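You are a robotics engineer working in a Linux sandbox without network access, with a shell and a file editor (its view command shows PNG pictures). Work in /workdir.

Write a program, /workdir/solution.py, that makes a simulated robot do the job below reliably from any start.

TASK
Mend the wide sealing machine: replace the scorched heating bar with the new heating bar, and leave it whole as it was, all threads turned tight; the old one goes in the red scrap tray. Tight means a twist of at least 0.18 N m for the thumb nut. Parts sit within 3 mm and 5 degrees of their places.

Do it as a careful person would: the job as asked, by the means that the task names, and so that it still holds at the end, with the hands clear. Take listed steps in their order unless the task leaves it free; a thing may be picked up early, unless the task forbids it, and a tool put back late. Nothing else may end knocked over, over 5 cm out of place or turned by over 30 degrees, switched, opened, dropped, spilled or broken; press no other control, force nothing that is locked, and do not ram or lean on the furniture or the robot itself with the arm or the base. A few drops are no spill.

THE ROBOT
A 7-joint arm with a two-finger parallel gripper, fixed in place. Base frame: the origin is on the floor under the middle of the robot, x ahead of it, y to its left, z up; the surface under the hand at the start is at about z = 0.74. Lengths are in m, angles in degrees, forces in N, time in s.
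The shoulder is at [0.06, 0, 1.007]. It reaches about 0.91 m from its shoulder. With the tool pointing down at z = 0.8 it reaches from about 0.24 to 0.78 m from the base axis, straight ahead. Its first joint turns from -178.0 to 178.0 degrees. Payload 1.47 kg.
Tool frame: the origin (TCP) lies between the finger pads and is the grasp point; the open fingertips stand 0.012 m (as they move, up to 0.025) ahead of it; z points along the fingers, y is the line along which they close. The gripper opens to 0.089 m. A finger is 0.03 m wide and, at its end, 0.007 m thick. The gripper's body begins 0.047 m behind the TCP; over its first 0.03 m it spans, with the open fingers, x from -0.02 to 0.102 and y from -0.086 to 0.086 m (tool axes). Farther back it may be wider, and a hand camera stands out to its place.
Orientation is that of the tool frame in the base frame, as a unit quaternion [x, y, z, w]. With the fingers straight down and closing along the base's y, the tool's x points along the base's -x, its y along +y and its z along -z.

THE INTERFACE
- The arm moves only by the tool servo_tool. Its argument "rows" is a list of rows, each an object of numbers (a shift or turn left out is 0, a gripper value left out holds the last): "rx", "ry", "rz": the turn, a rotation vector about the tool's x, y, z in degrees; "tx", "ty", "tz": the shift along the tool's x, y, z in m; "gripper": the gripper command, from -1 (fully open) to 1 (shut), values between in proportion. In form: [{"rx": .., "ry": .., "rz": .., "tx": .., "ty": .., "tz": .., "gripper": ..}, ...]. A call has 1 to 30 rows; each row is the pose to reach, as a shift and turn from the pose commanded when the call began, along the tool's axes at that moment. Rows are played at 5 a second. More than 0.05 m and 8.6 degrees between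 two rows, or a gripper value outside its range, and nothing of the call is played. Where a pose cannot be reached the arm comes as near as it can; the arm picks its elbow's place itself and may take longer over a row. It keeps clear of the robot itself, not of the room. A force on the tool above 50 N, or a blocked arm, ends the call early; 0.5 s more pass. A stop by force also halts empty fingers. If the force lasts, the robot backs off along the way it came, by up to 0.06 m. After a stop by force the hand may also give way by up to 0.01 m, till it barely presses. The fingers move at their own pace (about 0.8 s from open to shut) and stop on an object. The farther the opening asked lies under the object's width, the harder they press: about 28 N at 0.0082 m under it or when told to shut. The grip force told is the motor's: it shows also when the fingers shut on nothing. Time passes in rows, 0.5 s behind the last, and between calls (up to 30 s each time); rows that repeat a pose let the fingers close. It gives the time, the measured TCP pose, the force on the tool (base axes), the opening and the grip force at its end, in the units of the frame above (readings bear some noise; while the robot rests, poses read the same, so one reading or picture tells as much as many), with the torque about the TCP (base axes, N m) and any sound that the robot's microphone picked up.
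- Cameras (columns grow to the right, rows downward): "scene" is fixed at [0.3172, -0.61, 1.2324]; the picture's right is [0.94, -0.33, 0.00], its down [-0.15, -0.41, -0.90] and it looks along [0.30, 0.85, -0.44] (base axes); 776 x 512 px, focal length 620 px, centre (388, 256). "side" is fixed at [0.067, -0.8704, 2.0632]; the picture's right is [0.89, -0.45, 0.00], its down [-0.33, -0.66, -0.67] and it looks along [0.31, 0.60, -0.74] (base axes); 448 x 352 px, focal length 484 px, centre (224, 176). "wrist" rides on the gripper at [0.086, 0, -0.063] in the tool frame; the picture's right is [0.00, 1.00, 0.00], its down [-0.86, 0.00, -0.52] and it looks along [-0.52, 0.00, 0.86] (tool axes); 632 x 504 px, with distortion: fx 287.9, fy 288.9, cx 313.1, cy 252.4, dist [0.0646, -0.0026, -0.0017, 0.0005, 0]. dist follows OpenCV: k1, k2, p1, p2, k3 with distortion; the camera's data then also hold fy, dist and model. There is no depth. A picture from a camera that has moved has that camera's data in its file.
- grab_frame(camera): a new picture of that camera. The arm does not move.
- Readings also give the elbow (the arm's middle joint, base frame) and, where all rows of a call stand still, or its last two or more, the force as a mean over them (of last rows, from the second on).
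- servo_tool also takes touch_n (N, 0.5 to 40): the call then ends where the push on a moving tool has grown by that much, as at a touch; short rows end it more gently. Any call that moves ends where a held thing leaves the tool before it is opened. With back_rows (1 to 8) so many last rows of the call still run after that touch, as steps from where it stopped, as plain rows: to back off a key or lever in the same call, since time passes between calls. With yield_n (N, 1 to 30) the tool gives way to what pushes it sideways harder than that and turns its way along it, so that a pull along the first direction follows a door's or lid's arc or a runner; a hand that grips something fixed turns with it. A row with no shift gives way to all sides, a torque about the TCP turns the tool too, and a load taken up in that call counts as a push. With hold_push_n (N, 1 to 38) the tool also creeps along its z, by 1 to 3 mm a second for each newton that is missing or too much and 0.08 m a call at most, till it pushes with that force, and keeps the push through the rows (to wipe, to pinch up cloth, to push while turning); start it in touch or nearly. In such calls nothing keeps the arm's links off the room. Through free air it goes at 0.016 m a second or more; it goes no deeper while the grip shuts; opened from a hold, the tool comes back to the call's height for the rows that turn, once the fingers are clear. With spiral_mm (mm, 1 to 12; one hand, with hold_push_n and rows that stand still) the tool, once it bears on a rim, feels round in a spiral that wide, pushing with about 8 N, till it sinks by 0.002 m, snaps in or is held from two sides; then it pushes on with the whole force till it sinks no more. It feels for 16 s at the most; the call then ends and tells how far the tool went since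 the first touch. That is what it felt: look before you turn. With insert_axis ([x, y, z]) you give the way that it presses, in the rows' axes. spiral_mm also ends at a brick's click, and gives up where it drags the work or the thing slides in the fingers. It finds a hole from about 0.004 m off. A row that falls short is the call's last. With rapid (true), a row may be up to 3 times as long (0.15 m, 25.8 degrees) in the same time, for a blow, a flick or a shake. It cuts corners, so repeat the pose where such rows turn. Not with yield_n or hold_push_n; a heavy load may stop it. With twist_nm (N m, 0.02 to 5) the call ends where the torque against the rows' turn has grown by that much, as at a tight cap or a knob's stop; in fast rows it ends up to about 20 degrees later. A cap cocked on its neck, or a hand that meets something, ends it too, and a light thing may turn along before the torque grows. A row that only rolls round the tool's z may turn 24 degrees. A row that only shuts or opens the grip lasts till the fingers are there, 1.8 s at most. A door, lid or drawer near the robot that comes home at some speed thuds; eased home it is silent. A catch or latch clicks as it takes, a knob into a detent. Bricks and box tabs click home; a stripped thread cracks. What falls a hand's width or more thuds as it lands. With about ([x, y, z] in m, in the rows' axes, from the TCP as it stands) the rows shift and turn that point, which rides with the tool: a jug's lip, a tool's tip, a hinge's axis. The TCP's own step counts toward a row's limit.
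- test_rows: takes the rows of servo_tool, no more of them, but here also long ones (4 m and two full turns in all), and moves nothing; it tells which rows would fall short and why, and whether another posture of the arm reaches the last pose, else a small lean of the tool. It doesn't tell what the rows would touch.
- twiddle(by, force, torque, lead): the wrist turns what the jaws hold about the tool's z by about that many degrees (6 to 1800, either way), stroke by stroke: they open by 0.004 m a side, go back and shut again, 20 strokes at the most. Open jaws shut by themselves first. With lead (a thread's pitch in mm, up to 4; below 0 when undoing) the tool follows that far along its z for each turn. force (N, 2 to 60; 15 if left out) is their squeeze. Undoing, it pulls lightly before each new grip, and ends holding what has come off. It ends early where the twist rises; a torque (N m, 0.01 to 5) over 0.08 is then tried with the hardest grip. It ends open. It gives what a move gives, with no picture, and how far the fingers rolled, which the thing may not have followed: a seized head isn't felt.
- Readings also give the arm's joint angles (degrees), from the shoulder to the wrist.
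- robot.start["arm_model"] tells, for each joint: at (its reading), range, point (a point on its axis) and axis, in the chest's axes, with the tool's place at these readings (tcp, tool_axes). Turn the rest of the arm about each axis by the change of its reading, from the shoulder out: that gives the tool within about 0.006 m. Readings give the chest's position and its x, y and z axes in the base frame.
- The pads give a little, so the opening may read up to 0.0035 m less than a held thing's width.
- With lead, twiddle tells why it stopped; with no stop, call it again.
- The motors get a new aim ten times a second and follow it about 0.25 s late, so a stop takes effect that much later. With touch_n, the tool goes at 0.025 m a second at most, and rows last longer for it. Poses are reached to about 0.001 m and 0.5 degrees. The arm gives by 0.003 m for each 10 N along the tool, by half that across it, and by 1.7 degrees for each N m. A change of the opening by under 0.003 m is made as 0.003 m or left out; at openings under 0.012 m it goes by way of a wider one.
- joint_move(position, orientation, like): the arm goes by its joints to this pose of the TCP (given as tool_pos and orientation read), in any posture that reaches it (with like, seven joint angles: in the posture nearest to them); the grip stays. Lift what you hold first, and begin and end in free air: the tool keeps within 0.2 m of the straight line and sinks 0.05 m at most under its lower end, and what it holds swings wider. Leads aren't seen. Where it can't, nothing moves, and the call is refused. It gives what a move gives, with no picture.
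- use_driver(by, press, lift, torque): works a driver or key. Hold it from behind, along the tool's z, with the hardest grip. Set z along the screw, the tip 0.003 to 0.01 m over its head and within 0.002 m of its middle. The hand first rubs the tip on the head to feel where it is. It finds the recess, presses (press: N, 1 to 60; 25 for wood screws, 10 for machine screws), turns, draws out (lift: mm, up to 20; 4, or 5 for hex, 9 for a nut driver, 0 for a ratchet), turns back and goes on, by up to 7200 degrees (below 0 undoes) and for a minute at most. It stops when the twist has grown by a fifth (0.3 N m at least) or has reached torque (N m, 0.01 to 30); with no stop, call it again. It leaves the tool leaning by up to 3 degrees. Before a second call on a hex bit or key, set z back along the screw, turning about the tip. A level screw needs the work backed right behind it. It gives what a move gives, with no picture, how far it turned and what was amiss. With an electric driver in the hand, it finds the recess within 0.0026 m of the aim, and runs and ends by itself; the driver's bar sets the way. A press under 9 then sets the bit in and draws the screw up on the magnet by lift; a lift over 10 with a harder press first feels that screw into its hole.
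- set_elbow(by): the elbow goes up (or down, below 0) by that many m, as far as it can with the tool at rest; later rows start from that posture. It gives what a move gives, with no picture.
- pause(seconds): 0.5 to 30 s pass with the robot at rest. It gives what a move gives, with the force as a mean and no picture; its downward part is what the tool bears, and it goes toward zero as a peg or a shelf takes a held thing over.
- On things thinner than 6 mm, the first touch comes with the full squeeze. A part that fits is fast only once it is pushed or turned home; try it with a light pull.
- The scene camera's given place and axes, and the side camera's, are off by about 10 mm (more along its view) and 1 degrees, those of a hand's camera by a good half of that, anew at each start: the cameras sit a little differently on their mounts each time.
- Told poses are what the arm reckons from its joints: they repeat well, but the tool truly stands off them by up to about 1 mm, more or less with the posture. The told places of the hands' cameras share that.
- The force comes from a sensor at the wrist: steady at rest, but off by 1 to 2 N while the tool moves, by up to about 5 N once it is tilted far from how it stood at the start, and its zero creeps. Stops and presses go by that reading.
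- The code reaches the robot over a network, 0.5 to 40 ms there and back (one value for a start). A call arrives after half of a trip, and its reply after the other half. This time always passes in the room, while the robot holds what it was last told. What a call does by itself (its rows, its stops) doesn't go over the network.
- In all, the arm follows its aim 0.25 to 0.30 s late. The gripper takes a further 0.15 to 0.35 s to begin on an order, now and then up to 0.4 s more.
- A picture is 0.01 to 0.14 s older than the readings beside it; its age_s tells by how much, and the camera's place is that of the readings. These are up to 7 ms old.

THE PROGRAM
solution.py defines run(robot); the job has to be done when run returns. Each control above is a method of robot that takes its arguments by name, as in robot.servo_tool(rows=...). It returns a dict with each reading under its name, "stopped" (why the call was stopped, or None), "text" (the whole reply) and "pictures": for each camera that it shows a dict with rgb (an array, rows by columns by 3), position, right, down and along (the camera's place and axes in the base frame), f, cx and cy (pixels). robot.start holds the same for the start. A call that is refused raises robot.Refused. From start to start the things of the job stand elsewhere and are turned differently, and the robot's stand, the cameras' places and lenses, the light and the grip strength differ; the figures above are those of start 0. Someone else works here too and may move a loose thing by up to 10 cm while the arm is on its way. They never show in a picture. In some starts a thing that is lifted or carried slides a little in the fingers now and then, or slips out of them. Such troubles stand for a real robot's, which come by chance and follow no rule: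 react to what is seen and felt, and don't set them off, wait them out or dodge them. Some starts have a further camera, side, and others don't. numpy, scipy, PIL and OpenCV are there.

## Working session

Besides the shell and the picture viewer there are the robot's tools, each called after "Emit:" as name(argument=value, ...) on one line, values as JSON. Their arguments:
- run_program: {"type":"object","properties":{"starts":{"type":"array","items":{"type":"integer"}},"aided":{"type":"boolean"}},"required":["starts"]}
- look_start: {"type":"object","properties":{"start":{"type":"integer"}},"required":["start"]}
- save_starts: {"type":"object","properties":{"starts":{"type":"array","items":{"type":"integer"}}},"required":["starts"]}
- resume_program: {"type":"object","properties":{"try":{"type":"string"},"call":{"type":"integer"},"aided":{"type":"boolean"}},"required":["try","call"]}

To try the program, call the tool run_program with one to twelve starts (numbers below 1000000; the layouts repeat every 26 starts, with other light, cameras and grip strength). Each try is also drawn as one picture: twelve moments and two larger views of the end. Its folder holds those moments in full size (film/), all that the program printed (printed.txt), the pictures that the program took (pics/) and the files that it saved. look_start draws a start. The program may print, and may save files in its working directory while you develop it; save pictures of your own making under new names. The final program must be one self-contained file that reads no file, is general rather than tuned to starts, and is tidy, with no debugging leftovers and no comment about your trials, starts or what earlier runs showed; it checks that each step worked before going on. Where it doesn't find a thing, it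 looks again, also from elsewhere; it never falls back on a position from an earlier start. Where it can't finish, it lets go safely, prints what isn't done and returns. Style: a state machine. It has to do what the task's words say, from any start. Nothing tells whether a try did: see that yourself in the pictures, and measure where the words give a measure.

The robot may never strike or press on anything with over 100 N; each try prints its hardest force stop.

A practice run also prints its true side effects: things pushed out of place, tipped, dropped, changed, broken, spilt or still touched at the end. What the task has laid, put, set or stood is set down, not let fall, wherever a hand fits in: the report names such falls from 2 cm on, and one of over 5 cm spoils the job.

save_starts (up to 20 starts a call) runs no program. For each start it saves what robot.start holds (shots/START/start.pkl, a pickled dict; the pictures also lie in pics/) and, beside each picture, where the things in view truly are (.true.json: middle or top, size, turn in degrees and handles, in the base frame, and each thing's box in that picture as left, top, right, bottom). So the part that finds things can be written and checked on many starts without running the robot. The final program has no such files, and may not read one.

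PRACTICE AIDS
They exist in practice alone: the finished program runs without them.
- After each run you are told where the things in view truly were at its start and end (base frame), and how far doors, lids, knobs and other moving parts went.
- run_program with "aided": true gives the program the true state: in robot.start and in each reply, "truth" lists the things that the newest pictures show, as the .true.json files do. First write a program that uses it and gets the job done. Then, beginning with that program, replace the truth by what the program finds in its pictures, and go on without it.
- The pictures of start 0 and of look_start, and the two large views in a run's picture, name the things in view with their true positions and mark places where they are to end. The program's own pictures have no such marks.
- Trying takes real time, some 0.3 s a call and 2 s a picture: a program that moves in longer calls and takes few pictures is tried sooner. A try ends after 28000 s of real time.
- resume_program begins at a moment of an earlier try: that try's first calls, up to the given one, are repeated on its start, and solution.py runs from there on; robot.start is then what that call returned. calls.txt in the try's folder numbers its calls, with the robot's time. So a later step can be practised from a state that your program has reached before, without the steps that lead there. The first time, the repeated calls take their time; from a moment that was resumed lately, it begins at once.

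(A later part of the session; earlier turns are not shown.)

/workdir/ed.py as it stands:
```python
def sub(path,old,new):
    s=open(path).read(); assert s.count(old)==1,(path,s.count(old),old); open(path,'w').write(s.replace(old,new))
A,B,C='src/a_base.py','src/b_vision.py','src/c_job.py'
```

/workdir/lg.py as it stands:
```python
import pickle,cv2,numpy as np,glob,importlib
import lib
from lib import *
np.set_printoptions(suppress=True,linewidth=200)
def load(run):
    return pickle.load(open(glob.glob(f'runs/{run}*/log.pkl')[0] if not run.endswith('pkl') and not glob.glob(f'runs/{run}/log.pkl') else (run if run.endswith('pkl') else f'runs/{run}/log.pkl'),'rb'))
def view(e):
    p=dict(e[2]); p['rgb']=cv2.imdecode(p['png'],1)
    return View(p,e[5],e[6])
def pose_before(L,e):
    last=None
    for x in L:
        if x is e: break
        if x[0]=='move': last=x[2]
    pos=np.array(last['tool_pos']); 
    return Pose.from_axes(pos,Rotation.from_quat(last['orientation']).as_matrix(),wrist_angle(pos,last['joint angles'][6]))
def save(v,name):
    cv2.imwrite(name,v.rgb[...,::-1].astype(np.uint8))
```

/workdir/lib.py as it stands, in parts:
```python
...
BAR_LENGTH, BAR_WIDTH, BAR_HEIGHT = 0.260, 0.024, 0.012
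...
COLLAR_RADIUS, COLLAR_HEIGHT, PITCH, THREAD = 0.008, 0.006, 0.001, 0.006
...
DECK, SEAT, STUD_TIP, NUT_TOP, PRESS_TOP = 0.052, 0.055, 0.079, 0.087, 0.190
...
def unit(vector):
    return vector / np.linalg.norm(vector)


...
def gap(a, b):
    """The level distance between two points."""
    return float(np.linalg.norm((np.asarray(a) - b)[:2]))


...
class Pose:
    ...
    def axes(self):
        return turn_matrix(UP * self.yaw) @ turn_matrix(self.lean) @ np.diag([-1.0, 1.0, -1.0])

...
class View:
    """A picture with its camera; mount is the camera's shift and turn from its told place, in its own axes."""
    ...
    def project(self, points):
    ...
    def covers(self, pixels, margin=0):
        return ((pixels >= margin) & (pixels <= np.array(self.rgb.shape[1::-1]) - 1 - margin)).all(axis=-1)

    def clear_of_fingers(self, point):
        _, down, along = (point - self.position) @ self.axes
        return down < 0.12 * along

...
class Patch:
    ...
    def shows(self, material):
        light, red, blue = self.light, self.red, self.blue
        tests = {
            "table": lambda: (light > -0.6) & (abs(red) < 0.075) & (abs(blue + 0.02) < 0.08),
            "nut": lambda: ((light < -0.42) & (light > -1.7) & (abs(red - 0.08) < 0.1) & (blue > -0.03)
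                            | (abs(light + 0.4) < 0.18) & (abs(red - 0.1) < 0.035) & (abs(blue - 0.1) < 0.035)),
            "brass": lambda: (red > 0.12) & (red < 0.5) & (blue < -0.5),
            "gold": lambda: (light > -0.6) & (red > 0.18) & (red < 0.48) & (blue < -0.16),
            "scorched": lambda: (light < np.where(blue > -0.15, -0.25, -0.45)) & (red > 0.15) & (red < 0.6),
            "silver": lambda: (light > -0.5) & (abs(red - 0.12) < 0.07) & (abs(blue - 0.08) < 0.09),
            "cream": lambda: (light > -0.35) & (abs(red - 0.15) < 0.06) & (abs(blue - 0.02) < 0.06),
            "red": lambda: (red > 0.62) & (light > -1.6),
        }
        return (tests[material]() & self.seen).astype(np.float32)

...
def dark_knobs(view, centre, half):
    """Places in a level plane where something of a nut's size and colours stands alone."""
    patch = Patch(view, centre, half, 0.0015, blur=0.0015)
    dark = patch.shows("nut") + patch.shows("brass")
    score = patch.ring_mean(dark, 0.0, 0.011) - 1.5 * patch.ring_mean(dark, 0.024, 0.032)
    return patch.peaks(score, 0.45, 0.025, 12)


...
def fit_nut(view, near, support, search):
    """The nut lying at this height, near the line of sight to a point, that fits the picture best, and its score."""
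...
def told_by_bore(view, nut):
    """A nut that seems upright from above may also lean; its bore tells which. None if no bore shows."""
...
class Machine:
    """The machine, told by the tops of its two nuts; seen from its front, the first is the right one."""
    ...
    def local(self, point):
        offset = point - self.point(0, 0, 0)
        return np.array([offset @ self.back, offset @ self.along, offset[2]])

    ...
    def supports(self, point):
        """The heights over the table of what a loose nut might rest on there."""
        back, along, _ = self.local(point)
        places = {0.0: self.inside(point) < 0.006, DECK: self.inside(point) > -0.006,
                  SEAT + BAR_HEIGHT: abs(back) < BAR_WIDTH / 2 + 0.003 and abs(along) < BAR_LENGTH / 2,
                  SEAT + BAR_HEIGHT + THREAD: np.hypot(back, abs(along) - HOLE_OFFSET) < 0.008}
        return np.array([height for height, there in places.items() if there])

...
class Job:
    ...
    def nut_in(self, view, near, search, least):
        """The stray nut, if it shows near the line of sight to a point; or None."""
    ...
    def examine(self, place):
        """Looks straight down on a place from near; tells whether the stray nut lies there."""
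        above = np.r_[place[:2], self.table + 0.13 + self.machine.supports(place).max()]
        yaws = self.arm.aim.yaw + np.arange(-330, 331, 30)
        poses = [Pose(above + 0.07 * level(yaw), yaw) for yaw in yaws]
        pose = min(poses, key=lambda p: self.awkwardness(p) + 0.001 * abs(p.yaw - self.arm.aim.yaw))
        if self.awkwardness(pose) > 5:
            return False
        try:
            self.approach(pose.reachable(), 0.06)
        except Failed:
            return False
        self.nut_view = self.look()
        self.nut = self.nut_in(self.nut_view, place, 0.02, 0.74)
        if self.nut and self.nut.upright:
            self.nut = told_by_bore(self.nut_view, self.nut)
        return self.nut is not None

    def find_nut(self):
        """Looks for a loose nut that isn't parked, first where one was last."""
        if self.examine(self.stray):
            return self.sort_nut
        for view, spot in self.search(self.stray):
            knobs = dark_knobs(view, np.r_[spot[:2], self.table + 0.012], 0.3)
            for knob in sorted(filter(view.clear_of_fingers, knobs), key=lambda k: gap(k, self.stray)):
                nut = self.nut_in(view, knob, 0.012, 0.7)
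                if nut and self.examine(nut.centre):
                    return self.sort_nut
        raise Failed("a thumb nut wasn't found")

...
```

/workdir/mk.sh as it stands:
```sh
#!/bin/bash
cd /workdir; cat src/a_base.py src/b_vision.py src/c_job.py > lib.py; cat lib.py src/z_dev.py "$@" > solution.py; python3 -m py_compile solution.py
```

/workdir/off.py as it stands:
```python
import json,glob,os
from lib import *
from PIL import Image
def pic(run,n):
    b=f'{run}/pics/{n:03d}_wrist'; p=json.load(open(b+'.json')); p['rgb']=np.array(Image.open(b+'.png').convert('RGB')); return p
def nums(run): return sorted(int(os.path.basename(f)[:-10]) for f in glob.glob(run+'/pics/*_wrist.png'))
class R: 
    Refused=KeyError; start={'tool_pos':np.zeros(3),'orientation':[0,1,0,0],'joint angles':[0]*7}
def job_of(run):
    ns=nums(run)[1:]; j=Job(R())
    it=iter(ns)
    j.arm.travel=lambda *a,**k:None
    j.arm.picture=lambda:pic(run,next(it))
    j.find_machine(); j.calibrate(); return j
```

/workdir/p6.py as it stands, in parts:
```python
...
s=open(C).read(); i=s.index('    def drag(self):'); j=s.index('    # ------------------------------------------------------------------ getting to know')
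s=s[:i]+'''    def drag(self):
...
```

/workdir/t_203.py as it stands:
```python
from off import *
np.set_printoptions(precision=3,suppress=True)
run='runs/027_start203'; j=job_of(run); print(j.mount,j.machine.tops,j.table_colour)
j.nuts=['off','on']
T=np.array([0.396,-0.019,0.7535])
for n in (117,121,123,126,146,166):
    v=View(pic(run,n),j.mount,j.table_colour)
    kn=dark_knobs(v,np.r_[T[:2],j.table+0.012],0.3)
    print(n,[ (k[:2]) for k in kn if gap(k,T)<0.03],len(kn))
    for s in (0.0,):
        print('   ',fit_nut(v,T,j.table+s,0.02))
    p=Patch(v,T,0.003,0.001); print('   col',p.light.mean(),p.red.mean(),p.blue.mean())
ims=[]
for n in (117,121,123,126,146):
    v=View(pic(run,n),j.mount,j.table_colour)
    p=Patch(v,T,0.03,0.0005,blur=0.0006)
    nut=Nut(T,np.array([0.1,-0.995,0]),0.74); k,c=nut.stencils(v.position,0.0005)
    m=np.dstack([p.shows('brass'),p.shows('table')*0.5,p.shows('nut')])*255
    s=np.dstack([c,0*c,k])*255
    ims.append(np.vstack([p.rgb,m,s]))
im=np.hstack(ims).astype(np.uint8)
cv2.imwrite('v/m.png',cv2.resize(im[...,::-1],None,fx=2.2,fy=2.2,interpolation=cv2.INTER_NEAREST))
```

View /workdir/v/m.png

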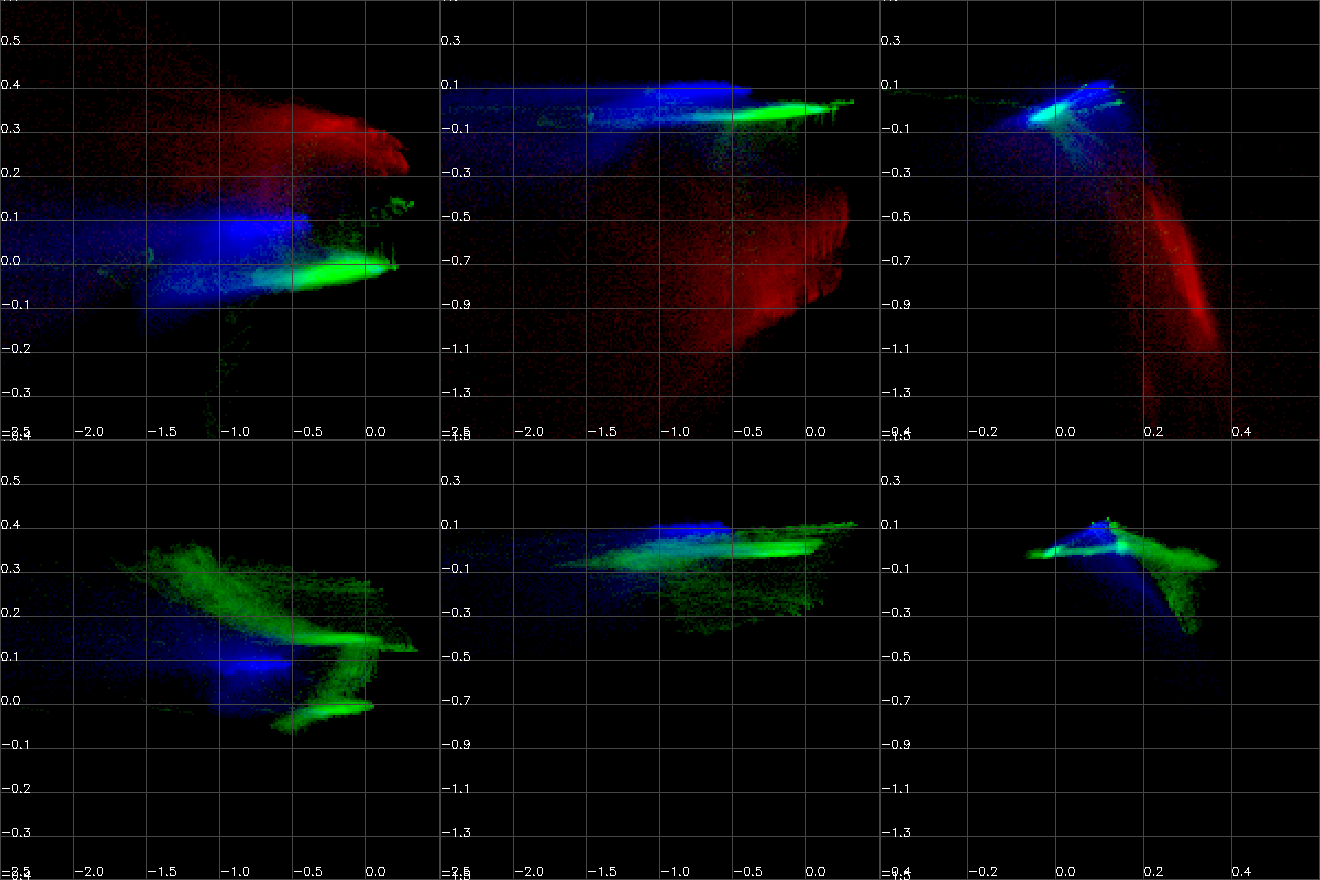

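```bash
cd /workdir; cat > t_nsc.py <<'E'
import sys
from lg import *
from multiprocessing import Pool
import off
S=pickle.load(open('nutset.pkl','rb'))
def best(v,m,near,search):
    b,bs=None,0
    for support in (0.0, BAR_HEIGHT, DECK, SEAT + BAR_HEIGHT, SEAT + BAR_HEIGHT + THREAD):
        nut,score=fit_nut(v,near,m.table+support,search)
        if nut:
            score-=4.0*abs(support-m.supports(nut.centre)).min()
            if score>bs: b,bs=nut,score
    return b,bs
def one(s):
    run,e=s[0],s[1:]; v=view(e); m=Machine(e[7]); out=[]
    T=[t for t in e[4] if t['name']=='thumb nut']
    if 'examine' in e[3][:4]:
        foot=np.r_[v.position[:2],m.table+0.012]
        t=min(T,key=lambda t:gap(t['centre'],foot),default=None)
        if t and gap(t['centre'],foot)<0.06 and t['centre'][2]>0.7:
            c=np.array(t['centre']); n,sc=best(v,m,c,0.02)
            if n and n.upright: n=told_by_bore(v,n)
            out.append(('near',run,e[1],sc,t['tilt'],n and round(n.tilt),n and round(1000*np.linalg.norm(n.centre-c),1)))
        else:
            n,sc=best(v,m,foot-0.016*unit(v.axes[:,2]*[1,1,0])*-1,0.03); out.append(('nearfalse',run,e[1],sc,n and min([gap(n.centre,t['centre']) for t in T]+[9])))
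    else:
        spot=np.r_[v.position[:2]+0.056*unit(v.axes[:2,2]),m.table+0.012]
        seen=[]
        for k in filter(v.clear_of_fingers,dark_knobs(v,spot,0.3)):
            n,sc=best(v,m,k,0.012)
            t=min(T,key=lambda t:np.linalg.norm(v.project(np.array(t['centre']))-v.project(k)),default=None)
            if t and np.linalg.norm(v.project(np.array(t['centre']))-v.project(k))<14: out.append(('far',run,e[1],sc,t['tilt'],round(gap(k,v.position),2),min(gap(t['centre'],x) for x in m.tops)<0.01)); seen.append(t)
            else: out.append(('farfalse',run,e[1],sc,k.round(2)))
        for t in T:
            c=np.array(t['centre'])
            if t not in seen and c[2]>0.7 and v.clear_of_fingers(c) and v.covers(v.project(c),10) and abs(c-spot)[:2].max()<0.28 and min(gap(c,x) for x in m.tops)>0.01: out.append(('missed',run,e[1],0,t['tilt'],round(gap(c,v.position),2),m.local(c).round(2)))
    return out
if __name__=='__main__':
    with Pool(2) as p: R=sum(p.map(one,S[::int(sys.argv[2])],chunksize=4),[])
    pickle.dump(R,open(f'nsc_{sys.argv[1]}.pkl','wb'))
    for kind in ('near','nearfalse','far','farfalse','missed'):
        X=[r for r in R if r[0]==kind and not (kind=='far' and r[-1])]
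        if X: print(kind,len(X),np.percentile([r[3] for r in X],[0,2,5,10,25,50,75,90,95,98,100]).round(2))
E
(time python3 t_nsc.py old 1) 2>&1 | tail -9
```

```text
Still running in the background as job /tmp/bash_jobs.1000/be7707864f4e (pid 7463).
```

```bash
cd /workdir; cat /tmp/bash_jobs.1000/be7707864f4e/stdout; cat > t_nsc2.py <<'E'
import pickle,sys,numpy as np
R=pickle.load(open(f'nsc_{sys.argv[1]}.pkl','rb'))
f=lambda r:print(*[round(float(x),2) if isinstance(x,(float,np.floating)) else x for x in r[1:]])
print('near low'); [f(r) for r in sorted([r for r in R if r[0]=='near'],key=lambda r:r[3])[:12]]
print('near wrong'); [f(r) for r in R if r[0]=='near' and r[3]>0.7 and (r[5] is None or abs(r[4]-r[5])>25 or r[6]>3)]
print('nearfalse'); [f(r) for r in sorted([r for r in R if r[0]=='nearfalse'],key=lambda r:-r[3])[:12]]
print('far low'); [f(r) for r in sorted([r for r in R if r[0]=='far' and not r[-1]],key=lambda r:r[3])[:12]]
print('farfalse'); [f(r) for r in sorted([r for r in R if r[0]=='farfalse'],key=lambda r:-r[3])[:12]]
print('missed'); [f(r) for r in R if r[0]=='missed'][:12]
E
python3 t_nsc2.py old
```

```text
near 233 [0.37 0.82 0.89 0.9  0.92 0.95 0.96 0.96 0.96 0.97 0.97]
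nearfalse 148 [0.   0.   0.   0.   0.11 0.57 0.69 0.7  0.72 0.75 0.75]
far 79 [0.64 0.68 0.71 0.74 0.79 0.85 0.91 0.93 0.93 0.94 0.97]
farfalse 657 [0.   0.   0.   0.   0.38 0.62 0.74 0.77 0.79 0.84 0.85]

real	15m6.341s
user	29m50.221s
sys	0m7.321s
near low
022_start110 88 0.37 0 None None
026_start110 88 0.41 0 None None
026_start106 84 0.69 0 46 5.8
022_start107 267 0.77 0 46 6.3
022_start104 395 0.81 0 0 2.3
026_start103 89 0.83 180 180 1.3
026_start106 389 0.84 180 180 1.9
022_start107 366 0.85 0 0 1.2
026_start105 87 0.87 0 0 1.2
026_start109 96 0.87 180 180 0.6
022_start107 542 0.88 0 0 1.2
026_start105 319 0.89 0 0 0.8
near wrong
022_start107 267 0.77 0 46 6.3
nearfalse
022_start107 297 0.75 0.29
022_start107 394 0.75 0.29
022_start107 318 0.75 0.29
022_start107 537 0.75 0.29
026_start110 381 0.73 0.15
022_start107 416 0.73 0.36
026_start103 607 0.73 0.14
026_start103 745 0.72 0.14
026_start112 377 0.71 0.24
026_start108 383 0.71 0.41
026_start111 224 0.71 0.06
026_start111 393 0.71 0.24
far low
026_start112 380 0.64 180 0.11 False
026_start112 388 0.65 180 0.22 False
022_start104 564 0.7 90 0.12 False
026_start112 374 0.71 180 0.12 False
026_start109 99 0.71 180 0.15 False
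026_start112 416 0.71 180 0.12 False
022_start104 550 0.73 90 0.12 False
026_start112 120 0.74 44 0.18 False
022_start102 455 0.74 180 0.26 False
026_start105 316 0.77 90 0.27 False
026_start103 92 0.77 180 0.08 False
026_start106 386 0.78 180 0.15 False
farfalse
026_start108 343 0.85 [0.88 0.   0.75]
026_start108 105 0.85 [0.88 0.   0.75]
026_start111 305 0.84 [0.89 0.2  0.75]
022_start107 321 0.84 [0.79 0.05 0.75]
022_start107 397 0.84 [0.79 0.05 0.75]
022_start107 359 0.84 [0.78 0.05 0.75]
026_start108 226 0.84 [0.88 0.   0.75]
022_start107 270 0.84 [0.78 0.05 0.75]
026_start108 304 0.84 [ 0.88 -0.    0.75]
026_start111 227 0.84 [0.89 0.2  0.75]
026_start111 188 0.84 [0.89 0.2  0.75]
026_start112 388 0.84 [0.9  0.21 0.75]
missed
```

```bash
cd /workdir; python3 - <<'E'
from ed import *
sub(B,'''                            | (abs(light + 0.4) < 0.18) & (abs(red - 0.1) < 0.035) & (abs(blue - 0.1) < 0.035)),
            "brass": lambda: (red > 0.12) & (red < 0.5) & (blue < -0.5),''','''                            | (abs(light + 0.4) < 0.18) & (abs(red - 0.1) < 0.035) & (abs(blue - 0.1) < 0.035)
                            | (abs(light + 1.25) < 0.45) & (abs(red) < 0.15) & (blue > -0.3)),
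            "brass": lambda: (red > 0.12) & (red < 0.5) & (blue < -0.38),''')
E
./mk.sh; python3 t_203.py | grep -v col; (time python3 t_nsc.py new 1) > nsc_new.txt 2>&1 &
sleep 5
```

```text
[-0.001  0.004 -0.004 -0.179 -0.024  0.202] [[ 0.53  -0.137  0.826]
 [ 0.53   0.099  0.826]] [153.047 171.156 155.797]
117 [array([ 0.393, -0.021])] 8
    (Nut(centre=array([ 0.396, -0.019,  0.753]), axis=array([ 0.174, -0.985,  0.   ]), support=np.float64(0.7392982143363231)), np.float64(0.9270605397520059))
121 [array([ 0.396, -0.024])] 5
    (Nut(centre=array([ 0.397, -0.022,  0.749]), axis=array([0., 0., 1.]), support=np.float64(0.7392982143363231)), np.float64(0.8698702209750965))
123 [array([ 0.396, -0.022])] 9
    (Nut(centre=array([ 0.396, -0.019,  0.753]), axis=array([ 0.174, -0.985,  0.   ]), support=np.float64(0.7392982143363231)), np.float64(0.9027508717551337))
126 [array([ 0.398, -0.021])] 9
    (Nut(centre=array([ 0.397, -0.019,  0.753]), axis=array([-0., -1.,  0.]), support=np.float64(0.7392982143363231)), np.float64(0.8934559221200649))
146 [array([ 0.395, -0.021])] 3
    (Nut(centre=array([ 0.397, -0.019,  0.753]), axis=array([-0., -1.,  0.]), support=np.float64(0.7392982143363231)), np.float64(0.8832132722113075))
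166 [array([ 0.399, -0.019])] 12
    (Nut(centre=array([ 0.397, -0.02 ,  0.753]), axis=array([-0., -1.,  0.]), support=np.float64(0.7392982143363231)), np.float64(0.8694854814060112))
```

```bash
cd /workdir; sleep 570; cat nsc_new.txt
```

```text
(no output)
```

```bash
cd /workdir; while pgrep -f t_nsc.py >/dev/null; do sleep 5; done; cat nsc_new.txt; python3 t_nsc2.py new
```

```text
near 233 [0.37 0.82 0.89 0.91 0.93 0.95 0.97 0.97 0.97 0.98 0.98]
nearfalse 148 [0.   0.   0.   0.   0.12 0.61 0.69 0.71 0.72 0.74 0.75]
far 84 [0.72 0.72 0.78 0.85 0.89 0.92 0.93 0.94 0.95 0.95 0.98]
farfalse 672 [0.   0.   0.   0.   0.39 0.66 0.75 0.78 0.8  0.84 0.85]

real	18m31.520s
user	36m31.:00s
sys	0m9.713s
near low
022_start110 88 0.37 0 None None
026_start110 88 0.41 0 None None
026_start106 84 0.69 0 46 5.8
022_start107 267 0.78 0 46 6.3
022_start104 395 0.82 0 0 2.9
026_start103 89 0.82 180 180 1.0
026_start106 389 0.83 180 180 1.9
022_start107 366 0.86 0 0 1.2
026_start105 87 0.87 0 0 1.2
026_start103 112 0.87 180 180 1.2
022_start107 542 0.89 0 0 1.2
026_start105 319 0.89 0 0 0.8
near wrong
022_start107 267 0.78 0 46 6.3
nearfalse
022_start107 394 0.75 0.29
022_start107 537 0.75 0.29
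022_start107 318 0.74 0.29
022_start107 297 0.74 0.29
022_start107 416 0.74 0.36
022_start107 336 0.73 0.37
026_start103 607 0.73 0.14
022_start108 93 0.73 0.12
022_start107 285 0.72 0.37
026_start110 381 0.72 0.15
022_start107 522 0.72 0.37
022_start107 287 0.72 0.36
far low
026_start108 109 0.72 90 0.2 False
026_start108 390 0.72 90 0.2 False
026_start108 230 0.73 90 0.2 False
026_start108 148 0.75 90 0.2 False
026_start112 120 0.77 44 0.18 False
026_start112 380 0.82 180 0.11 False
026_start106 386 0.84 180 0.15 False
026_start112 416 0.84 180 0.12 False
026_start112 374 0.85 180 0.12 False
026_start103 92 0.86 180 0.08 False
026_start109 99 0.87 180 0.15 False
026_start109 387 0.87 180 0.12 False
farfalse
026_start108 343 0.85 [0.88 0.   0.75]
026_start108 105 0.85 [0.88 0.   0.75]
022_start107 397 0.84 [0.79 0.05 0.75]
026_start108 226 0.84 [0.88 0.   0.75]
022_start107 270 0.84 [0.78 0.05 0.75]
022_start107 321 0.84 [0.79 0.05 0.75]
026_start108 265 0.84 [ 0.88 -0.    0.75]
026_start111 188 0.84 [0.89 0.2  0.75]
022_start107 359 0.84 [0.78 0.05 0.75]
026_start111 267 0.84 [0.89 0.2  0.75]
026_start111 305 0.84 [0.89 0.2  0.75]
026_start111 110 0.84 [0.89 0.2  0.75]
missed
```

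```bash
cd /workdir; python3 - <<'E'
from ed import *
sub(C,'nut = self.nut_in(view, knob, 0.012, 0.7)','nut = self.nut_in(view, knob, 0.012, 0.65)')
sub(C,'self.nut = self.nut_in(self.nut_view, place, 0.02, 0.74)','self.nut = self.nut_in(self.nut_view, place, 0.02, 0.79)')
E
./mk.sh; cat > t_203b.py <<'E'
from off import *
import time
np.set_printoptions(precision=3,suppress=True)
run='runs/027_start203'; j=job_of(run)
j.nuts=['off','on']
for n in (135,143,172):
    v=View(pic(run,n),j.mount,j.table_colour); print(n,v.position)
    for d in ((0,0),(0.03,0),(-0.03,0),(0,0.03),(0,-0.03)):
        foot=np.r_[v.position[:2]+d,j.table+0.012]
        print('  ',fit_nut(v,foot,j.table,0.03)[1],end='')
    print()
for n in (121,123,126,129,131):
    v=View(pic(run,n),j.mount,j.table_colour); t=time.time()
    spot=np.r_[v.position[:2]+0.056*unit(v.axes[:2,2]),j.table+0.012]
    print(n,[(x.centre,) for k in filter(v.clear_of_fingers,dark_knobs(v,spot,0.3)) for x in [j.nut_in(v,k,0.012,0.65)] if x],time.time()-t)
E
python3 t_203b.py
```

```text
135 [ 0.573 -0.194  0.939]
   0.548849104859335   0.5302579365079365   0.47353324641460237   0.5434187608857924   0.023306627822286964
143 [ 0.176 -0.238  0.938]
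   0.7396041123216204   0.2067476383265857   0.7431192660550459   0.7418553688823959   0.3325404376784015
172 [ 0.16  -0.339  1.088]
   0.2770233568712656   0.03646973012399708   0.42963386727688785   0.736024371667936   0.48454946767073487
121 [(array([ 0.396, -0.021,  0.749]),)] 1.741318702697754
123 [(array([ 0.397, -0.019,  0.753]),)] 5.2220659255981445
126 [(array([ 0.396, -0.018,  0.753]),), (array([ 0.775, -0.005,  0.749]),), (array([0.784, 0.102, 0.749]),), (array([0.784, 0.035, 0.749]),), (array([0.785, 0.074, 0.749]),), (array([0.785, 0.108, 0.749]),)] 10.101321935653687
129 [(array([ 0.529, -0.164,  0.749]),), (array([ 0.57 , -0.18 ,  0.749]),)] 4.768376350402832
131 [(array([ 0.565, -0.183,  0.749]),), (array([ 0.163, -0.243,  0.749]),)] 11.5245201587677
```

```bash
cd /workdir; cat > t_cal.py <<'E'
from off import *
import sys
from multiprocessing import Pool
np.set_printoptions(precision=4,suppress=True)
def one(run):
    try:
        j=job_of(run); return run,j.machine.tops.ravel()
    except Exception as e: return run,repr(e)
if __name__=='__main__':
    with Pool(2) as p:
        for r in p.map(one,sorted(glob.glob('runs/027_*')+glob.glob('runs/020_*'))): print(*r)
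E
time python3 t_cal.py
```

```text
runs/020_start1 [ 0.5309 -0.0382  0.8264  0.5299  0.1974  0.8267]
runs/020_start19 [0.5303 0.0117 0.8266 0.5291 0.2475 0.8264]
runs/020_start2 [ 0.531  -0.0868  0.826   0.5303  0.1487  0.826 ]
runs/020_start20 [ 0.6311 -0.0384  0.8276  0.6306  0.1976  0.8273]
runs/020_start21 [ 0.5295 -0.138   0.8261  0.5315  0.0974  0.8254]
runs/020_start22 [ 0.5305 -0.0876  0.8265  0.5309  0.1484  0.8264]
runs/020_start23 [0.6295 0.0614 0.8268 0.6299 0.2975 0.8267]
runs/020_start24 [ 0.6293 -0.1371  0.8266  0.6299  0.0987  0.8265]
runs/020_start25 [ 0.6279 -0.0372  0.8272  0.6279  0.1986  0.8271]
runs/020_start3 [ 0.5296 -0.0881  0.8267  0.5292  0.1477  0.8265]
runs/020_start34 [0.6279 0.0625 0.8275 0.628  0.2984 0.8271]
runs/020_start35 [ 0.5798 -0.0376  0.8263  0.5796  0.1984  0.8262]
runs/027_start201 [0.5321 0.0119 0.8257 0.5303 0.248  0.826 ]
runs/027_start202 [ 0.6288 -0.0377  0.8259  0.63    0.1981  0.8255]
runs/027_start203 [ 0.5299 -0.137   0.8263  0.5304  0.0989  0.8262]
runs/027_start204 [ 0.5304 -0.0879  0.8265  0.5304  0.1481  0.8265]
runs/027_start205 [0.6307 0.0628 0.8273 0.6292 0.299  0.8271]
runs/027_start206 [ 0.6297 -0.1382  0.8273  0.6298  0.0975  0.8274]
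runs/027_start207 [ 0.6307 -0.0374  0.8267  0.6302  0.1984  0.8271]
runs/027_start208 [ 0.5293 -0.0388  0.8265  0.53    0.1969  0.8265]
runs/027_start209 [ 0.5305 -0.0383  0.8261  0.5305  0.1976  0.8267]
runs/027_start210 [ 0.5302 -0.0884  0.8267  0.5308  0.1476  0.8263]
runs/027_start211 [ 0.5292 -0.0882  0.8268  0.53    0.1477  0.8268]
runs/027_start212 [ 0.63   -0.1371  0.8271  0.6283  0.0988  0.827 ]
real	0m14.166s
user	0m25.873s
sys	0m1.351s
```

Emit:
run_program(starts=[203,105,110,213,214,215,216,217,218,219,220,221])

```text
start 203: the program ran to its end; ended at 725 s after 363 calls; force stops 0; side effects: none; picture: runs/028_start203/film.png
truly, at the start (base frame, m): new heating bar middle [0.473, -0.244, 0.758], turned 151.0 degrees; thumb nut middle [0.53, 0.098, 0.817], turned -90.0 degrees; thumb nut middle [0.53, -0.138, 0.817], turned -90.0 degrees; scorched heating bar middle [0.53, -0.02, 0.801], turned -90.0 degrees; scrap tray top [0.59, 0.25, 0.744], turned -90.0 degrees; bar rest middle [0.539, -0.292, 0.746], turned -23.0 degrees; soy cracker pack middle [0.479, -0.453, 0.767], turned -16.0 degrees; shrimp cracker pack middle [0.56, -0.453, 0.767], turned 95.0 degrees; press bar middle [0.649, -0.02, 0.908], turned to 100.0 degrees (shut 0.0, open 100.0); soy cracker pack middle [0.641, -0.453, 0.767], turned -154.0 degrees; soy cracker pack middle [0.479, -0.534, 0.767], turned -53.0 degrees; seaweed cracker pack middle [0.56, -0.534, 0.767], turned 58.0 degrees; seaweed cracker pack middle [0.641, -0.534, 0.767], turned 169.0 degrees; seaweed cracker pack middle [0.479, -0.615, 0.767], turned -90.0 degrees; soy cracker pack middle [0.56, -0.615, 0.767], turned 21.0 degrees
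truly, at the end (base frame, m): new heating bar middle [0.53, -0.02, 0.801], turned 90.0 degrees; thumb nut middle [0.53, 0.098, 0.817], turned -70.0 degrees; thumb nut middle [0.53, -0.138, 0.817], turned -65.0 degrees; scorched heating bar middle [0.592, 0.252, 0.75], turned -1.0 degrees; scrap tray top [0.59, 0.25, 0.744], turned -90.0 degrees; press bar middle [0.649, -0.02, 0.908], turned to 100.0 degrees (shut 0.0, open 100.0); leaflet middle [0.828, -0.053, 0.873], turned -95.0 degrees; red scrap tray middle [0.59, 0.25, 0.754], turned -90.0 degrees; bar rest middle [0.539, -0.292, 0.746], turned -23.0 degrees
truly, parts that move: press bar turns from 0 (shut) to 100 (open) degrees: 100 at the start, 100 to 100 on the way, 100 at the end
lower_new_bar: the new bar isn't home
Thumb nut 1 is tight at 0.37 N m.
Thumb nut 2 is tight at 0.32 N m.
Done: the old bar is in the scrap tray, the new one is in its place, and both nuts are tight.
real 1227 calls 363 sim 724.8

start 105: the program ran to its end; ended at 676 s after 333 calls; force stops 0; side effects: none; picture: runs/028_start105/film.png
truly, at the start (base frame, m): new heating bar middle [0.598, -0.202, 0.758], turned -29.0 degrees; thumb nut middle [0.53, 0.198, 0.817], turned -90.0 degrees; thumb nut middle [0.53, -0.038, 0.817], turned -90.0 degrees; scorched heating bar middle [0.53, 0.08, 0.801], turned -90.0 degrees; scrap tray top [0.59, 0.35, 0.744], turned -90.0 degrees; press bar middle [0.649, 0.08, 0.908], turned to 100.0 degrees (shut 0.0, open 100.0); red scrap tray middle [0.59, 0.35, 0.754], turned -90.0 degrees
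truly, at the end (base frame, m): new heating bar middle [0.531, 0.081, 0.801], turned -90.0 degrees; thumb nut middle [0.53, 0.198, 0.817], turned -74.0 degrees; thumb nut middle [0.53, -0.038, 0.817], turned -123.0 degrees; scorched heating bar middle [0.593, 0.354, 0.75], turned 1.0 degrees; scrap tray top [0.59, 0.35, 0.744], turned -90.0 degrees; press bar middle [0.649, 0.08, 0.908], turned to 100.0 degrees (shut 0.0, open 100.0); leaflet middle [0.849, 0.007, 0.873], turned -93.0 degrees; red scrap tray middle [0.59, 0.35, 0.754], turned -90.0 degrees; bar rest middle [0.58, -0.195, 0.746], turned 0.0 degrees
truly, parts that move: press bar turns from 0 (shut) to 100 (open) degrees: 100 at the start, 100 to 100 on the way, 100 at the end
Thumb nut 1 is tight at 0.36 N m.
Thumb nut 2 is tight at 0.34 N m.
Done: the old bar is in the scrap tray, the new one is in its place, and both nuts are tight.
real 1223 calls 333 sim 675.9

start 110: the program ran to its end; ended at 699 s after 329 calls; force stops 0; side effects: none; picture: runs/028_start110/film.png
truly, at the start (base frame, m): new heating bar middle [0.61, -0.149, 0.75], turned -133.0 degrees; thumb nut middle [0.53, 0.198, 0.817], turned -90.0 degrees; thumb nut middle [0.53, -0.038, 0.817], turned -90.0 degrees; scorched heating bar middle [0.53, 0.08, 0.801], turned -90.0 degrees; scrap tray top [0.59, 0.35, 0.744], turned -90.0 degrees; red scrap tray middle [0.59, 0.35, 0.754], turned -90.0 degrees; press bar middle [0.649, 0.08, 0.908], turned to 100.0 degrees (shut 0.0, open 100.0)
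truly, at the end (base frame, m): new heating bar middle [0.53, 0.08, 0.801], turned -90.0 degrees; thumb nut middle [0.53, 0.198, 0.817], turned -74.0 degrees; thumb nut middle [0.53, -0.038, 0.817], turned -1.0 degrees; scorched heating bar middle [0.591, 0.351, 0.75], turned -179.0 degrees; scrap tray top [0.59, 0.35, 0.744], turned -90.0 degrees; press bar middle [0.649, 0.08, 0.908], turned to 100.0 degrees (shut 0.0, open 100.0); leaflet middle [0.863, 0.019, 0.873], turned -90.0 degrees; red scrap tray middle [0.59, 0.35, 0.754], turned -90.0 degrees; bar rest middle [0.579, -0.194, 0.746], turned 0.0 degrees
truly, parts that move: press bar turns from 0 (shut) to 100 (open) degrees: 100 at the start, 100 to 100 on the way, 100 at the end
Thumb nut 1 is tight at 0.32 N m.
Thumb nut 2 is tight at 0.35 N m.
Done: the old bar is in the scrap tray, the new one is in its place, and both nuts are tight.
real 1175 calls 329 sim 699.5

start 213: the program ran to its end; ended at 706 s after 341 calls; force stops 0; side effects: none; picture: runs/028_start213/film.png
truly, at the start (base frame, m): new heating bar middle [0.671, -0.013, 0.746], turned -6.0 degrees; thumb nut middle [0.63, 0.298, 0.817], turned -90.0 degrees; thumb nut middle [0.63, 0.062, 0.817], turned -90.0 degrees; scorched heating bar middle [0.63, 0.18, 0.801], turned -90.0 degrees; scrap tray top [0.69, 0.45, 0.744], turned -90.0 degrees; press bar middle [0.749, 0.18, 0.908], turned to 100.0 degrees (shut 0.0, open 100.0); bar rest middle [0.68, -0.095, 0.746], turned 0.0 degrees; soy cracker pack middle [0.579, -0.253, 0.767], turned -16.0 degrees; shrimp cracker pack middle [0.66, -0.253, 0.767], turned 95.0 degrees
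truly, at the end (base frame, m): new heating bar middle [0.631, 0.181, 0.801], turned -90.0 degrees; thumb nut middle [0.63, 0.298, 0.817], turned -72.0 degrees; thumb nut middle [0.63, 0.062, 0.817], turned -80.0 degrees; scorched heating bar middle [0.689, 0.452, 0.75], turned 1.0 degrees; scrap tray top [0.69, 0.45, 0.744], turned -90.0 degrees; press bar middle [0.749, 0.18, 0.908], turned to 100.0 degrees (shut 0.0, open 100.0); leaflet middle [0.968, 0.273, 0.873], turned -89.0 degrees; red scrap tray middle [0.69, 0.45, 0.754], turned -90.0 degrees; bar rest middle [0.68, -0.095, 0.746], turned 0.0 degrees
truly, parts that move: press bar turns from 0 (shut) to 100 (open) degrees: 100 at the start, 100 to 100 on the way, 100 at the end
Thumb nut 1 is tight at 0.37 N m.
Thumb nut 2 is tight at 0.38 N m.
Done: the old bar is in the scrap tray, the new one is in its place, and both nuts are tight.
real 1179 calls 341 sim 706.3

start 214: the program ran to its end; ended at 710 s after 347 calls; force stops 0; side effects: none; picture: runs/028_start214/film.png
truly, at the start (base frame, m): new heating bar middle [0.61, -0.149, 0.75], turned -134.0 degrees; thumb nut middle [0.53, 0.198, 0.817], turned -90.0 degrees; thumb nut middle [0.53, -0.038, 0.817], turned -90.0 degrees; scorched heating bar middle [0.53, 0.08, 0.801], turned -90.0 degrees; scrap tray top [0.59, 0.35, 0.744], turned -90.0 degrees; red scrap tray middle [0.59, 0.35, 0.754], turned -90.0 degrees; press bar middle [0.649, 0.08, 0.908], turned to 100.0 degrees (shut 0.0, open 100.0)
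truly, at the end (base frame, m): new heating bar middle [0.53, 0.08, 0.801], turned -90.0 degrees; thumb nut middle [0.53, 0.198, 0.817], turned -68.0 degrees; thumb nut middle [0.53, -0.038, 0.817], turned 4.0 degrees; scorched heating bar middle [0.588, 0.351, 0.75], turned 1.0 degrees; scrap tray top [0.59, 0.35, 0.744], turned -90.0 degrees; press bar middle [0.649, 0.08, 0.908], turned to 100.0 degrees (shut 0.0, open 100.0); leaflet middle [0.863, 0.019, 0.873], turned -91.0 degrees; red scrap tray middle [0.59, 0.35, 0.754], turned -90.0 degrees; bar rest middle [0.579, -0.194, 0.746], turned 0.0 degrees
truly, parts that move: press bar turns from 0 (shut) to 100 (open) degrees: 100 at the start, 100 to 100 on the way, 100 at the end
Thumb nut 1 is tight at 0.42 N m.
Thumb nut 2 is tight at 0.34 N m.
Done: the old bar is in the scrap tray, the new one is in its place, and both nuts are tight.
real 1201 calls 347 sim 710.1

start 215: the program ran to its end; ended at 799 s after 388 calls; force stops 0; side effects: none; picture: runs/028_start215/film.png
truly, at the start (base frame, m): new heating bar middle [0.722, -0.069, 0.756], turned 166.0 degrees; thumb nut middle [0.63, 0.298, 0.817], turned -90.0 degrees; thumb nut middle [0.63, 0.062, 0.817], turned -90.0 degrees; scorched heating bar middle [0.63, 0.18, 0.801], turned -90.0 degrees; scrap tray top [0.69, 0.45, 0.744], turned -90.0 degrees; press bar middle [0.749, 0.18, 0.908], turned to 100.0 degrees (shut 0.0, open 100.0); bar rest middle [0.68, -0.095, 0.746], turned 0.0 degrees; soy cracker pack middle [0.579, -0.253, 0.767], turned -16.0 degrees; shrimp cracker pack middle [0.66, -0.253, 0.767], turned 95.0 degrees; soy cracker pack middle [0.579, -0.334, 0.767], turned -53.0 degrees
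truly, at the end (base frame, m): new heating bar middle [0.63, 0.18, 0.801], turned 90.0 degrees; thumb nut middle [0.63, 0.298, 0.817], turned -73.0 degrees; thumb nut middle [0.63, 0.062, 0.817], turned -98.0 degrees; scorched heating bar middle [0.688, 0.451, 0.75], turned 0.0 degrees; scrap tray top [0.69, 0.45, 0.744], turned -90.0 degrees; press bar middle [0.749, 0.18, 0.908], turned to 100.0 degrees (shut 0.0, open 100.0); leaflet middle [0.969, 0.18, 0.873], turned -90.0 degrees; red scrap tray middle [0.69, 0.45, 0.754], turned -90.0 degrees; bar rest middle [0.68, -0.095, 0.746], turned 0.0 degrees
truly, parts that move: press bar turns from 0 (shut) to 100 (open) degrees: 100 at the start, 100 to 100 on the way, 100 at the end
lower_new_bar: the new bar isn't home
Thumb nut 1 is tight at 0.33 N m.
Thumb nut 2 is tight at 0.40 N m.
Done: the old bar is in the scrap tray, the new one is in its place, and both nuts are tight.
real 1312 calls 388 sim 798.7

start 216: the program ran to its end; ended at 713 s after 331 calls; force stops 0; side effects: none; picture: runs/028_start216/film.png
truly, at the start (base frame, m): new heating bar middle [0.677, -0.077, 0.758], turned 7.0 degrees; thumb nut middle [0.63, 0.298, 0.817], turned -90.0 degrees; thumb nut middle [0.63, 0.062, 0.817], turned -90.0 degrees; scorched heating bar middle [0.63, 0.18, 0.801], turned -90.0 degrees; scrap tray top [0.69, 0.45, 0.744], turned -90.0 degrees; press bar middle [0.749, 0.18, 0.908], turned to 100.0 degrees (shut 0.0, open 100.0); bar rest middle [0.68, -0.095, 0.746], turned 0.0 degrees; soy cracker pack middle [0.579, -0.253, 0.767], turned -16.0 degrees; shrimp cracker pack middle [0.66, -0.253, 0.767], turned 95.0 degrees
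truly, at the end (base frame, m): new heating bar middle [0.63, 0.18, 0.801], turned 90.0 degrees; thumb nut middle [0.63, 0.298, 0.817], turned -82.0 degrees; thumb nut middle [0.63, 0.062, 0.817], turned -82.0 degrees; scorched heating bar middle [0.69, 0.451, 0.75], turned -1.0 degrees; scrap tray top [0.69, 0.45, 0.744], turned -90.0 degrees; press bar middle [0.749, 0.18, 0.908], turned to 100.0 degrees (shut 0.0, open 100.0); leaflet middle [0.978, 0.204, 0.873], turned -91.0 degrees; red scrap tray middle [0.69, 0.45, 0.754], turned -90.0 degrees; bar rest middle [0.68, -0.095, 0.746], turned 0.0 degrees
truly, parts that move: press bar turns from 0 (shut) to 100 (open) degrees: 100 at the start, 100 to 100 on the way, 100 at the end
Thumb nut 1 is tight at 0.37 N m.
Thumb nut 2 is tight at 0.40 N m.
Done: the old bar is in the scrap tray, the new one is in its place, and both nuts are tight.
real 1182 calls 331 sim 713.4

start 217: the program ran to its end; ended at 685 s after 328 calls; force stops 0; side effects: none; picture: runs/028_start217/film.png
truly, at the start (base frame, m): new heating bar middle [0.651, -0.202, 0.751], turned -41.0 degrees; thumb nut middle [0.58, 0.198, 0.817], turned -90.0 degrees; thumb nut middle [0.58, -0.038, 0.817], turned -90.0 degrees; scorched heating bar middle [0.58, 0.08, 0.801], turned -90.0 degrees; scrap tray top [0.64, 0.35, 0.744], turned -90.0 degrees
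truly, at the end (base frame, m): new heating bar middle [0.58, 0.08, 0.801], turned -90.0 degrees; thumb nut middle [0.58, 0.198, 0.817], turned -84.0 degrees; thumb nut middle [0.58, -0.038, 0.817], turned -7.0 degrees; scorched heating bar middle [0.641, 0.351, 0.75], turned 1.0 degrees; scrap tray top [0.64, 0.35, 0.744], turned -90.0 degrees; press bar middle [0.699, 0.08, 0.908], turned to 100.0 degrees (shut 0.0, open 100.0); leaflet middle [0.916, 0.029, 0.873], turned -89.0 degrees; red scrap tray middle [0.64, 0.35, 0.754], turned -90.0 degrees; bar rest middle [0.63, -0.195, 0.746], turned 0.0 degrees
truly, parts that move: press bar turns from 0 (shut) to 100 (open) degrees: 100 at the start, 100 to 100 on the way, 100 at the end
Thumb nut 1 is tight at 0.36 N m.
Thumb nut 2 is tight at 0.44 N m.
Done: the old bar is in the scrap tray, the new one is in its place, and both nuts are tight.
real 1229 calls 328 sim 685.3

start 218: the program ran to its end; ended at 680 s after 318 calls; force stops 0; side effects: none; picture: runs/028_start218/film.png
truly, at the start (base frame, m): new heating bar middle [0.628, -0.299, 0.746], turned -180.0 degrees; thumb nut middle [0.53, 0.148, 0.817], turned -90.0 degrees; thumb nut middle [0.53, -0.088, 0.817], turned -90.0 degrees; scorched heating bar middle [0.53, 0.03, 0.801], turned -90.0 degrees; scrap tray top [0.59, 0.3, 0.744], turned -90.0 degrees; press bar middle [0.649, 0.03, 0.908], turned to 100.0 degrees (shut 0.0, open 100.0); red scrap tray middle [0.59, 0.3, 0.754], turned -90.0 degrees
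truly, at the end (base frame, m): new heating bar middle [0.53, 0.03, 0.801], turned -90.0 degrees; thumb nut middle [0.53, 0.148, 0.817], turned -71.0 degrees; thumb nut middle [0.53, -0.088, 0.817], turned -73.0 degrees; scorched heating bar middle [0.593, 0.301, 0.75], turned 1.0 degrees; scrap tray top [0.59, 0.3, 0.744], turned -90.0 degrees; press bar middle [0.649, 0.03, 0.908], turned to 100.0 degrees (shut 0.0, open 100.0); leaflet middle [0.805, 0.004, 0.873], turned -88.0 degrees; red scrap tray middle [0.59, 0.3, 0.754], turned -90.0 degrees; bar rest middle [0.58, -0.245, 0.746], turned 0.0 degrees
truly, parts that move: press bar turns from 0 (shut) to 100 (open) degrees: 100 at the start, 100 to 100 on the way, 100 at the end
Thumb nut 1 is tight at 0.32 N m.
Thumb nut 2 is tight at 0.38 N m.
Done: the old bar is in the scrap tray, the new one is in its place, and both nuts are tight.
real 1229 calls 318 sim 679.5

start 219: the program ran to its end; ended at 675 s after 316 calls; force stops 0; side effects: none; picture: runs/028_start219/film.png
truly, at the start (base frame, m): new heating bar middle [0.594, -0.279, 0.755], turned -162.0 degrees; thumb nut middle [0.58, 0.098, 0.817], turned -90.0 degrees; thumb nut middle [0.58, -0.138, 0.817], turned -90.0 degrees; scorched heating bar middle [0.58, -0.02, 0.801], turned -90.0 degrees; scrap tray top [0.64, 0.25, 0.744], turned -90.0 degrees; soy cracker pack middle [0.529, -0.453, 0.767], turned -16.0 degrees; bar rest middle [0.63, -0.295, 0.746], turned 0.0 degrees; shrimp cracker pack middle [0.61, -0.453, 0.767], turned 95.0 degrees; soy cracker pack middle [0.529, -0.534, 0.767], turned -53.0 degrees; press bar middle [0.699, -0.02, 0.908], turned to 100.0 degrees (shut 0.0, open 100.0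)
truly, at the end (base frame, m): new heating bar middle [0.581, -0.02, 0.801], turned -90.0 degrees; thumb nut middle [0.58, 0.098, 0.817], turned -75.0 degrees; thumb nut middle [0.58, -0.138, 0.817], turned -72.0 degrees; scorched heating bar middle [0.64, 0.251, 0.75], turned 1.0 degrees; scrap tray top [0.64, 0.25, 0.744], turned -90.0 degrees; press bar middle [0.699, -0.02, 0.908], turned to 100.0 degrees (shut 0.0, open 100.0); leaflet middle [0.893, -0.043, 0.873], turned -99.0 degrees; red scrap tray middle [0.64, 0.25, 0.754], turned -90.0 degrees; bar rest middle [0.63, -0.295, 0.746], turned 0.0 degrees
truly, parts that move: press bar turns from 0 (shut) to 100 (open) degrees: 100 at the start, 100 to 100 on the way, 100 at the end
Thumb nut 1 is tight at 0.36 N m.
Thumb nut 2 is tight at 0.37 N m.
Done: the old bar is in the scrap tray, the new one is in its place, and both nuts are tight.
real 1136 calls 316 sim 674.8

start 220: the program ran to its end; ended at 677 s after 325 calls; force stops 0; side effects: none; picture: runs/028_start220/film.png
truly, at the start (base frame, m): new heating bar middle [0.586, -0.179, 0.753], turned -143.0 degrees; thumb nut middle [0.53, 0.148, 0.817], turned -90.0 degrees; thumb nut middle [0.53, -0.088, 0.817], turned -90.0 degrees; scorched heating bar middle [0.53, 0.03, 0.801], turned -90.0 degrees; scrap tray top [0.59, 0.3, 0.744], turned -90.0 degrees; press bar middle [0.649, 0.03, 0.908], turned to 100.0 degrees (shut 0.0, open 100.0)
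truly, at the end (base frame, m): new heating bar middle [0.53, 0.03, 0.801], turned -90.0 degrees; thumb nut middle [0.53, 0.148, 0.817], turned -75.0 degrees; thumb nut middle [0.53, -0.088, 0.817], turned -76.0 degrees; scorched heating bar middle [0.589, 0.301, 0.75], turned 1.0 degrees; scrap tray top [0.59, 0.3, 0.744], turned -90.0 degrees; press bar middle [0.649, 0.03, 0.908], turned to 100.0 degrees (shut 0.0, open 100.0); leaflet middle [0.836, -0.017, 0.873], turned -85.0 degrees; red scrap tray middle [0.59, 0.3, 0.754], turned -90.0 degrees; bar rest middle [0.58, -0.245, 0.746], turned 0.0 degrees
truly, parts that move: press bar turns from 0 (shut) to 100 (open) degrees: 100 at the start, 100 to 100 on the way, 100 at the end
Thumb nut 1 is tight at 0.33 N m.
Thumb nut 2 is tight at 0.34 N m.
Done: the old bar is in the scrap tray, the new one is in its place, and both nuts are tight.
real 1223 calls 325 sim 677.1

start 221: the program ran to its end; ended at 700 s after 331 calls; force stops 0; side effects: none; picture: runs/028_start221/film.png
truly, at the start (base frame, m): new heating bar middle [0.553, -0.064, 0.746], turned -169.0 degrees; thumb nut middle [0.58, 0.248, 0.817], turned -90.0 degrees; thumb nut middle [0.58, 0.012, 0.817], turned -90.0 degrees; scorched heating bar middle [0.58, 0.13, 0.801], turned -90.0 degrees; scrap tray top [0.64, 0.4, 0.744], turned -90.0 degrees
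truly, at the end (base frame, m): new heating bar middle [0.58, 0.13, 0.801], turned -90.0 degrees; thumb nut middle [0.58, 0.248, 0.817], turned -74.0 degrees; thumb nut middle [0.58, 0.012, 0.817], turned -112.0 degrees; scorched heating bar middle [0.64, 0.402, 0.75], turned 1.0 degrees; scrap tray top [0.64, 0.4, 0.744], turned -90.0 degrees; press bar middle [0.699, 0.13, 0.908], turned to 100.0 degrees (shut 0.0, open 100.0); leaflet middle [0.9, 0.074, 0.873], turned -88.0 degrees; red scrap tray middle [0.64, 0.4, 0.754], turned -90.0 degrees; bar rest middle [0.63, -0.145, 0.746], turned 0.0 degrees
truly, parts that move: press bar turns from 0 (shut) to 100 (open) degrees: 100 at the start, 100 to 100 on the way, 100 at the end
Thumb nut 1 is tight at 0.35 N m.
Thumb nut 2 is tight at 0.33 N m.
Done: the old bar is in the scrap tray, the new one is in its place, and both nuts are tight.
real 1215 calls 331 sim 699.9
```

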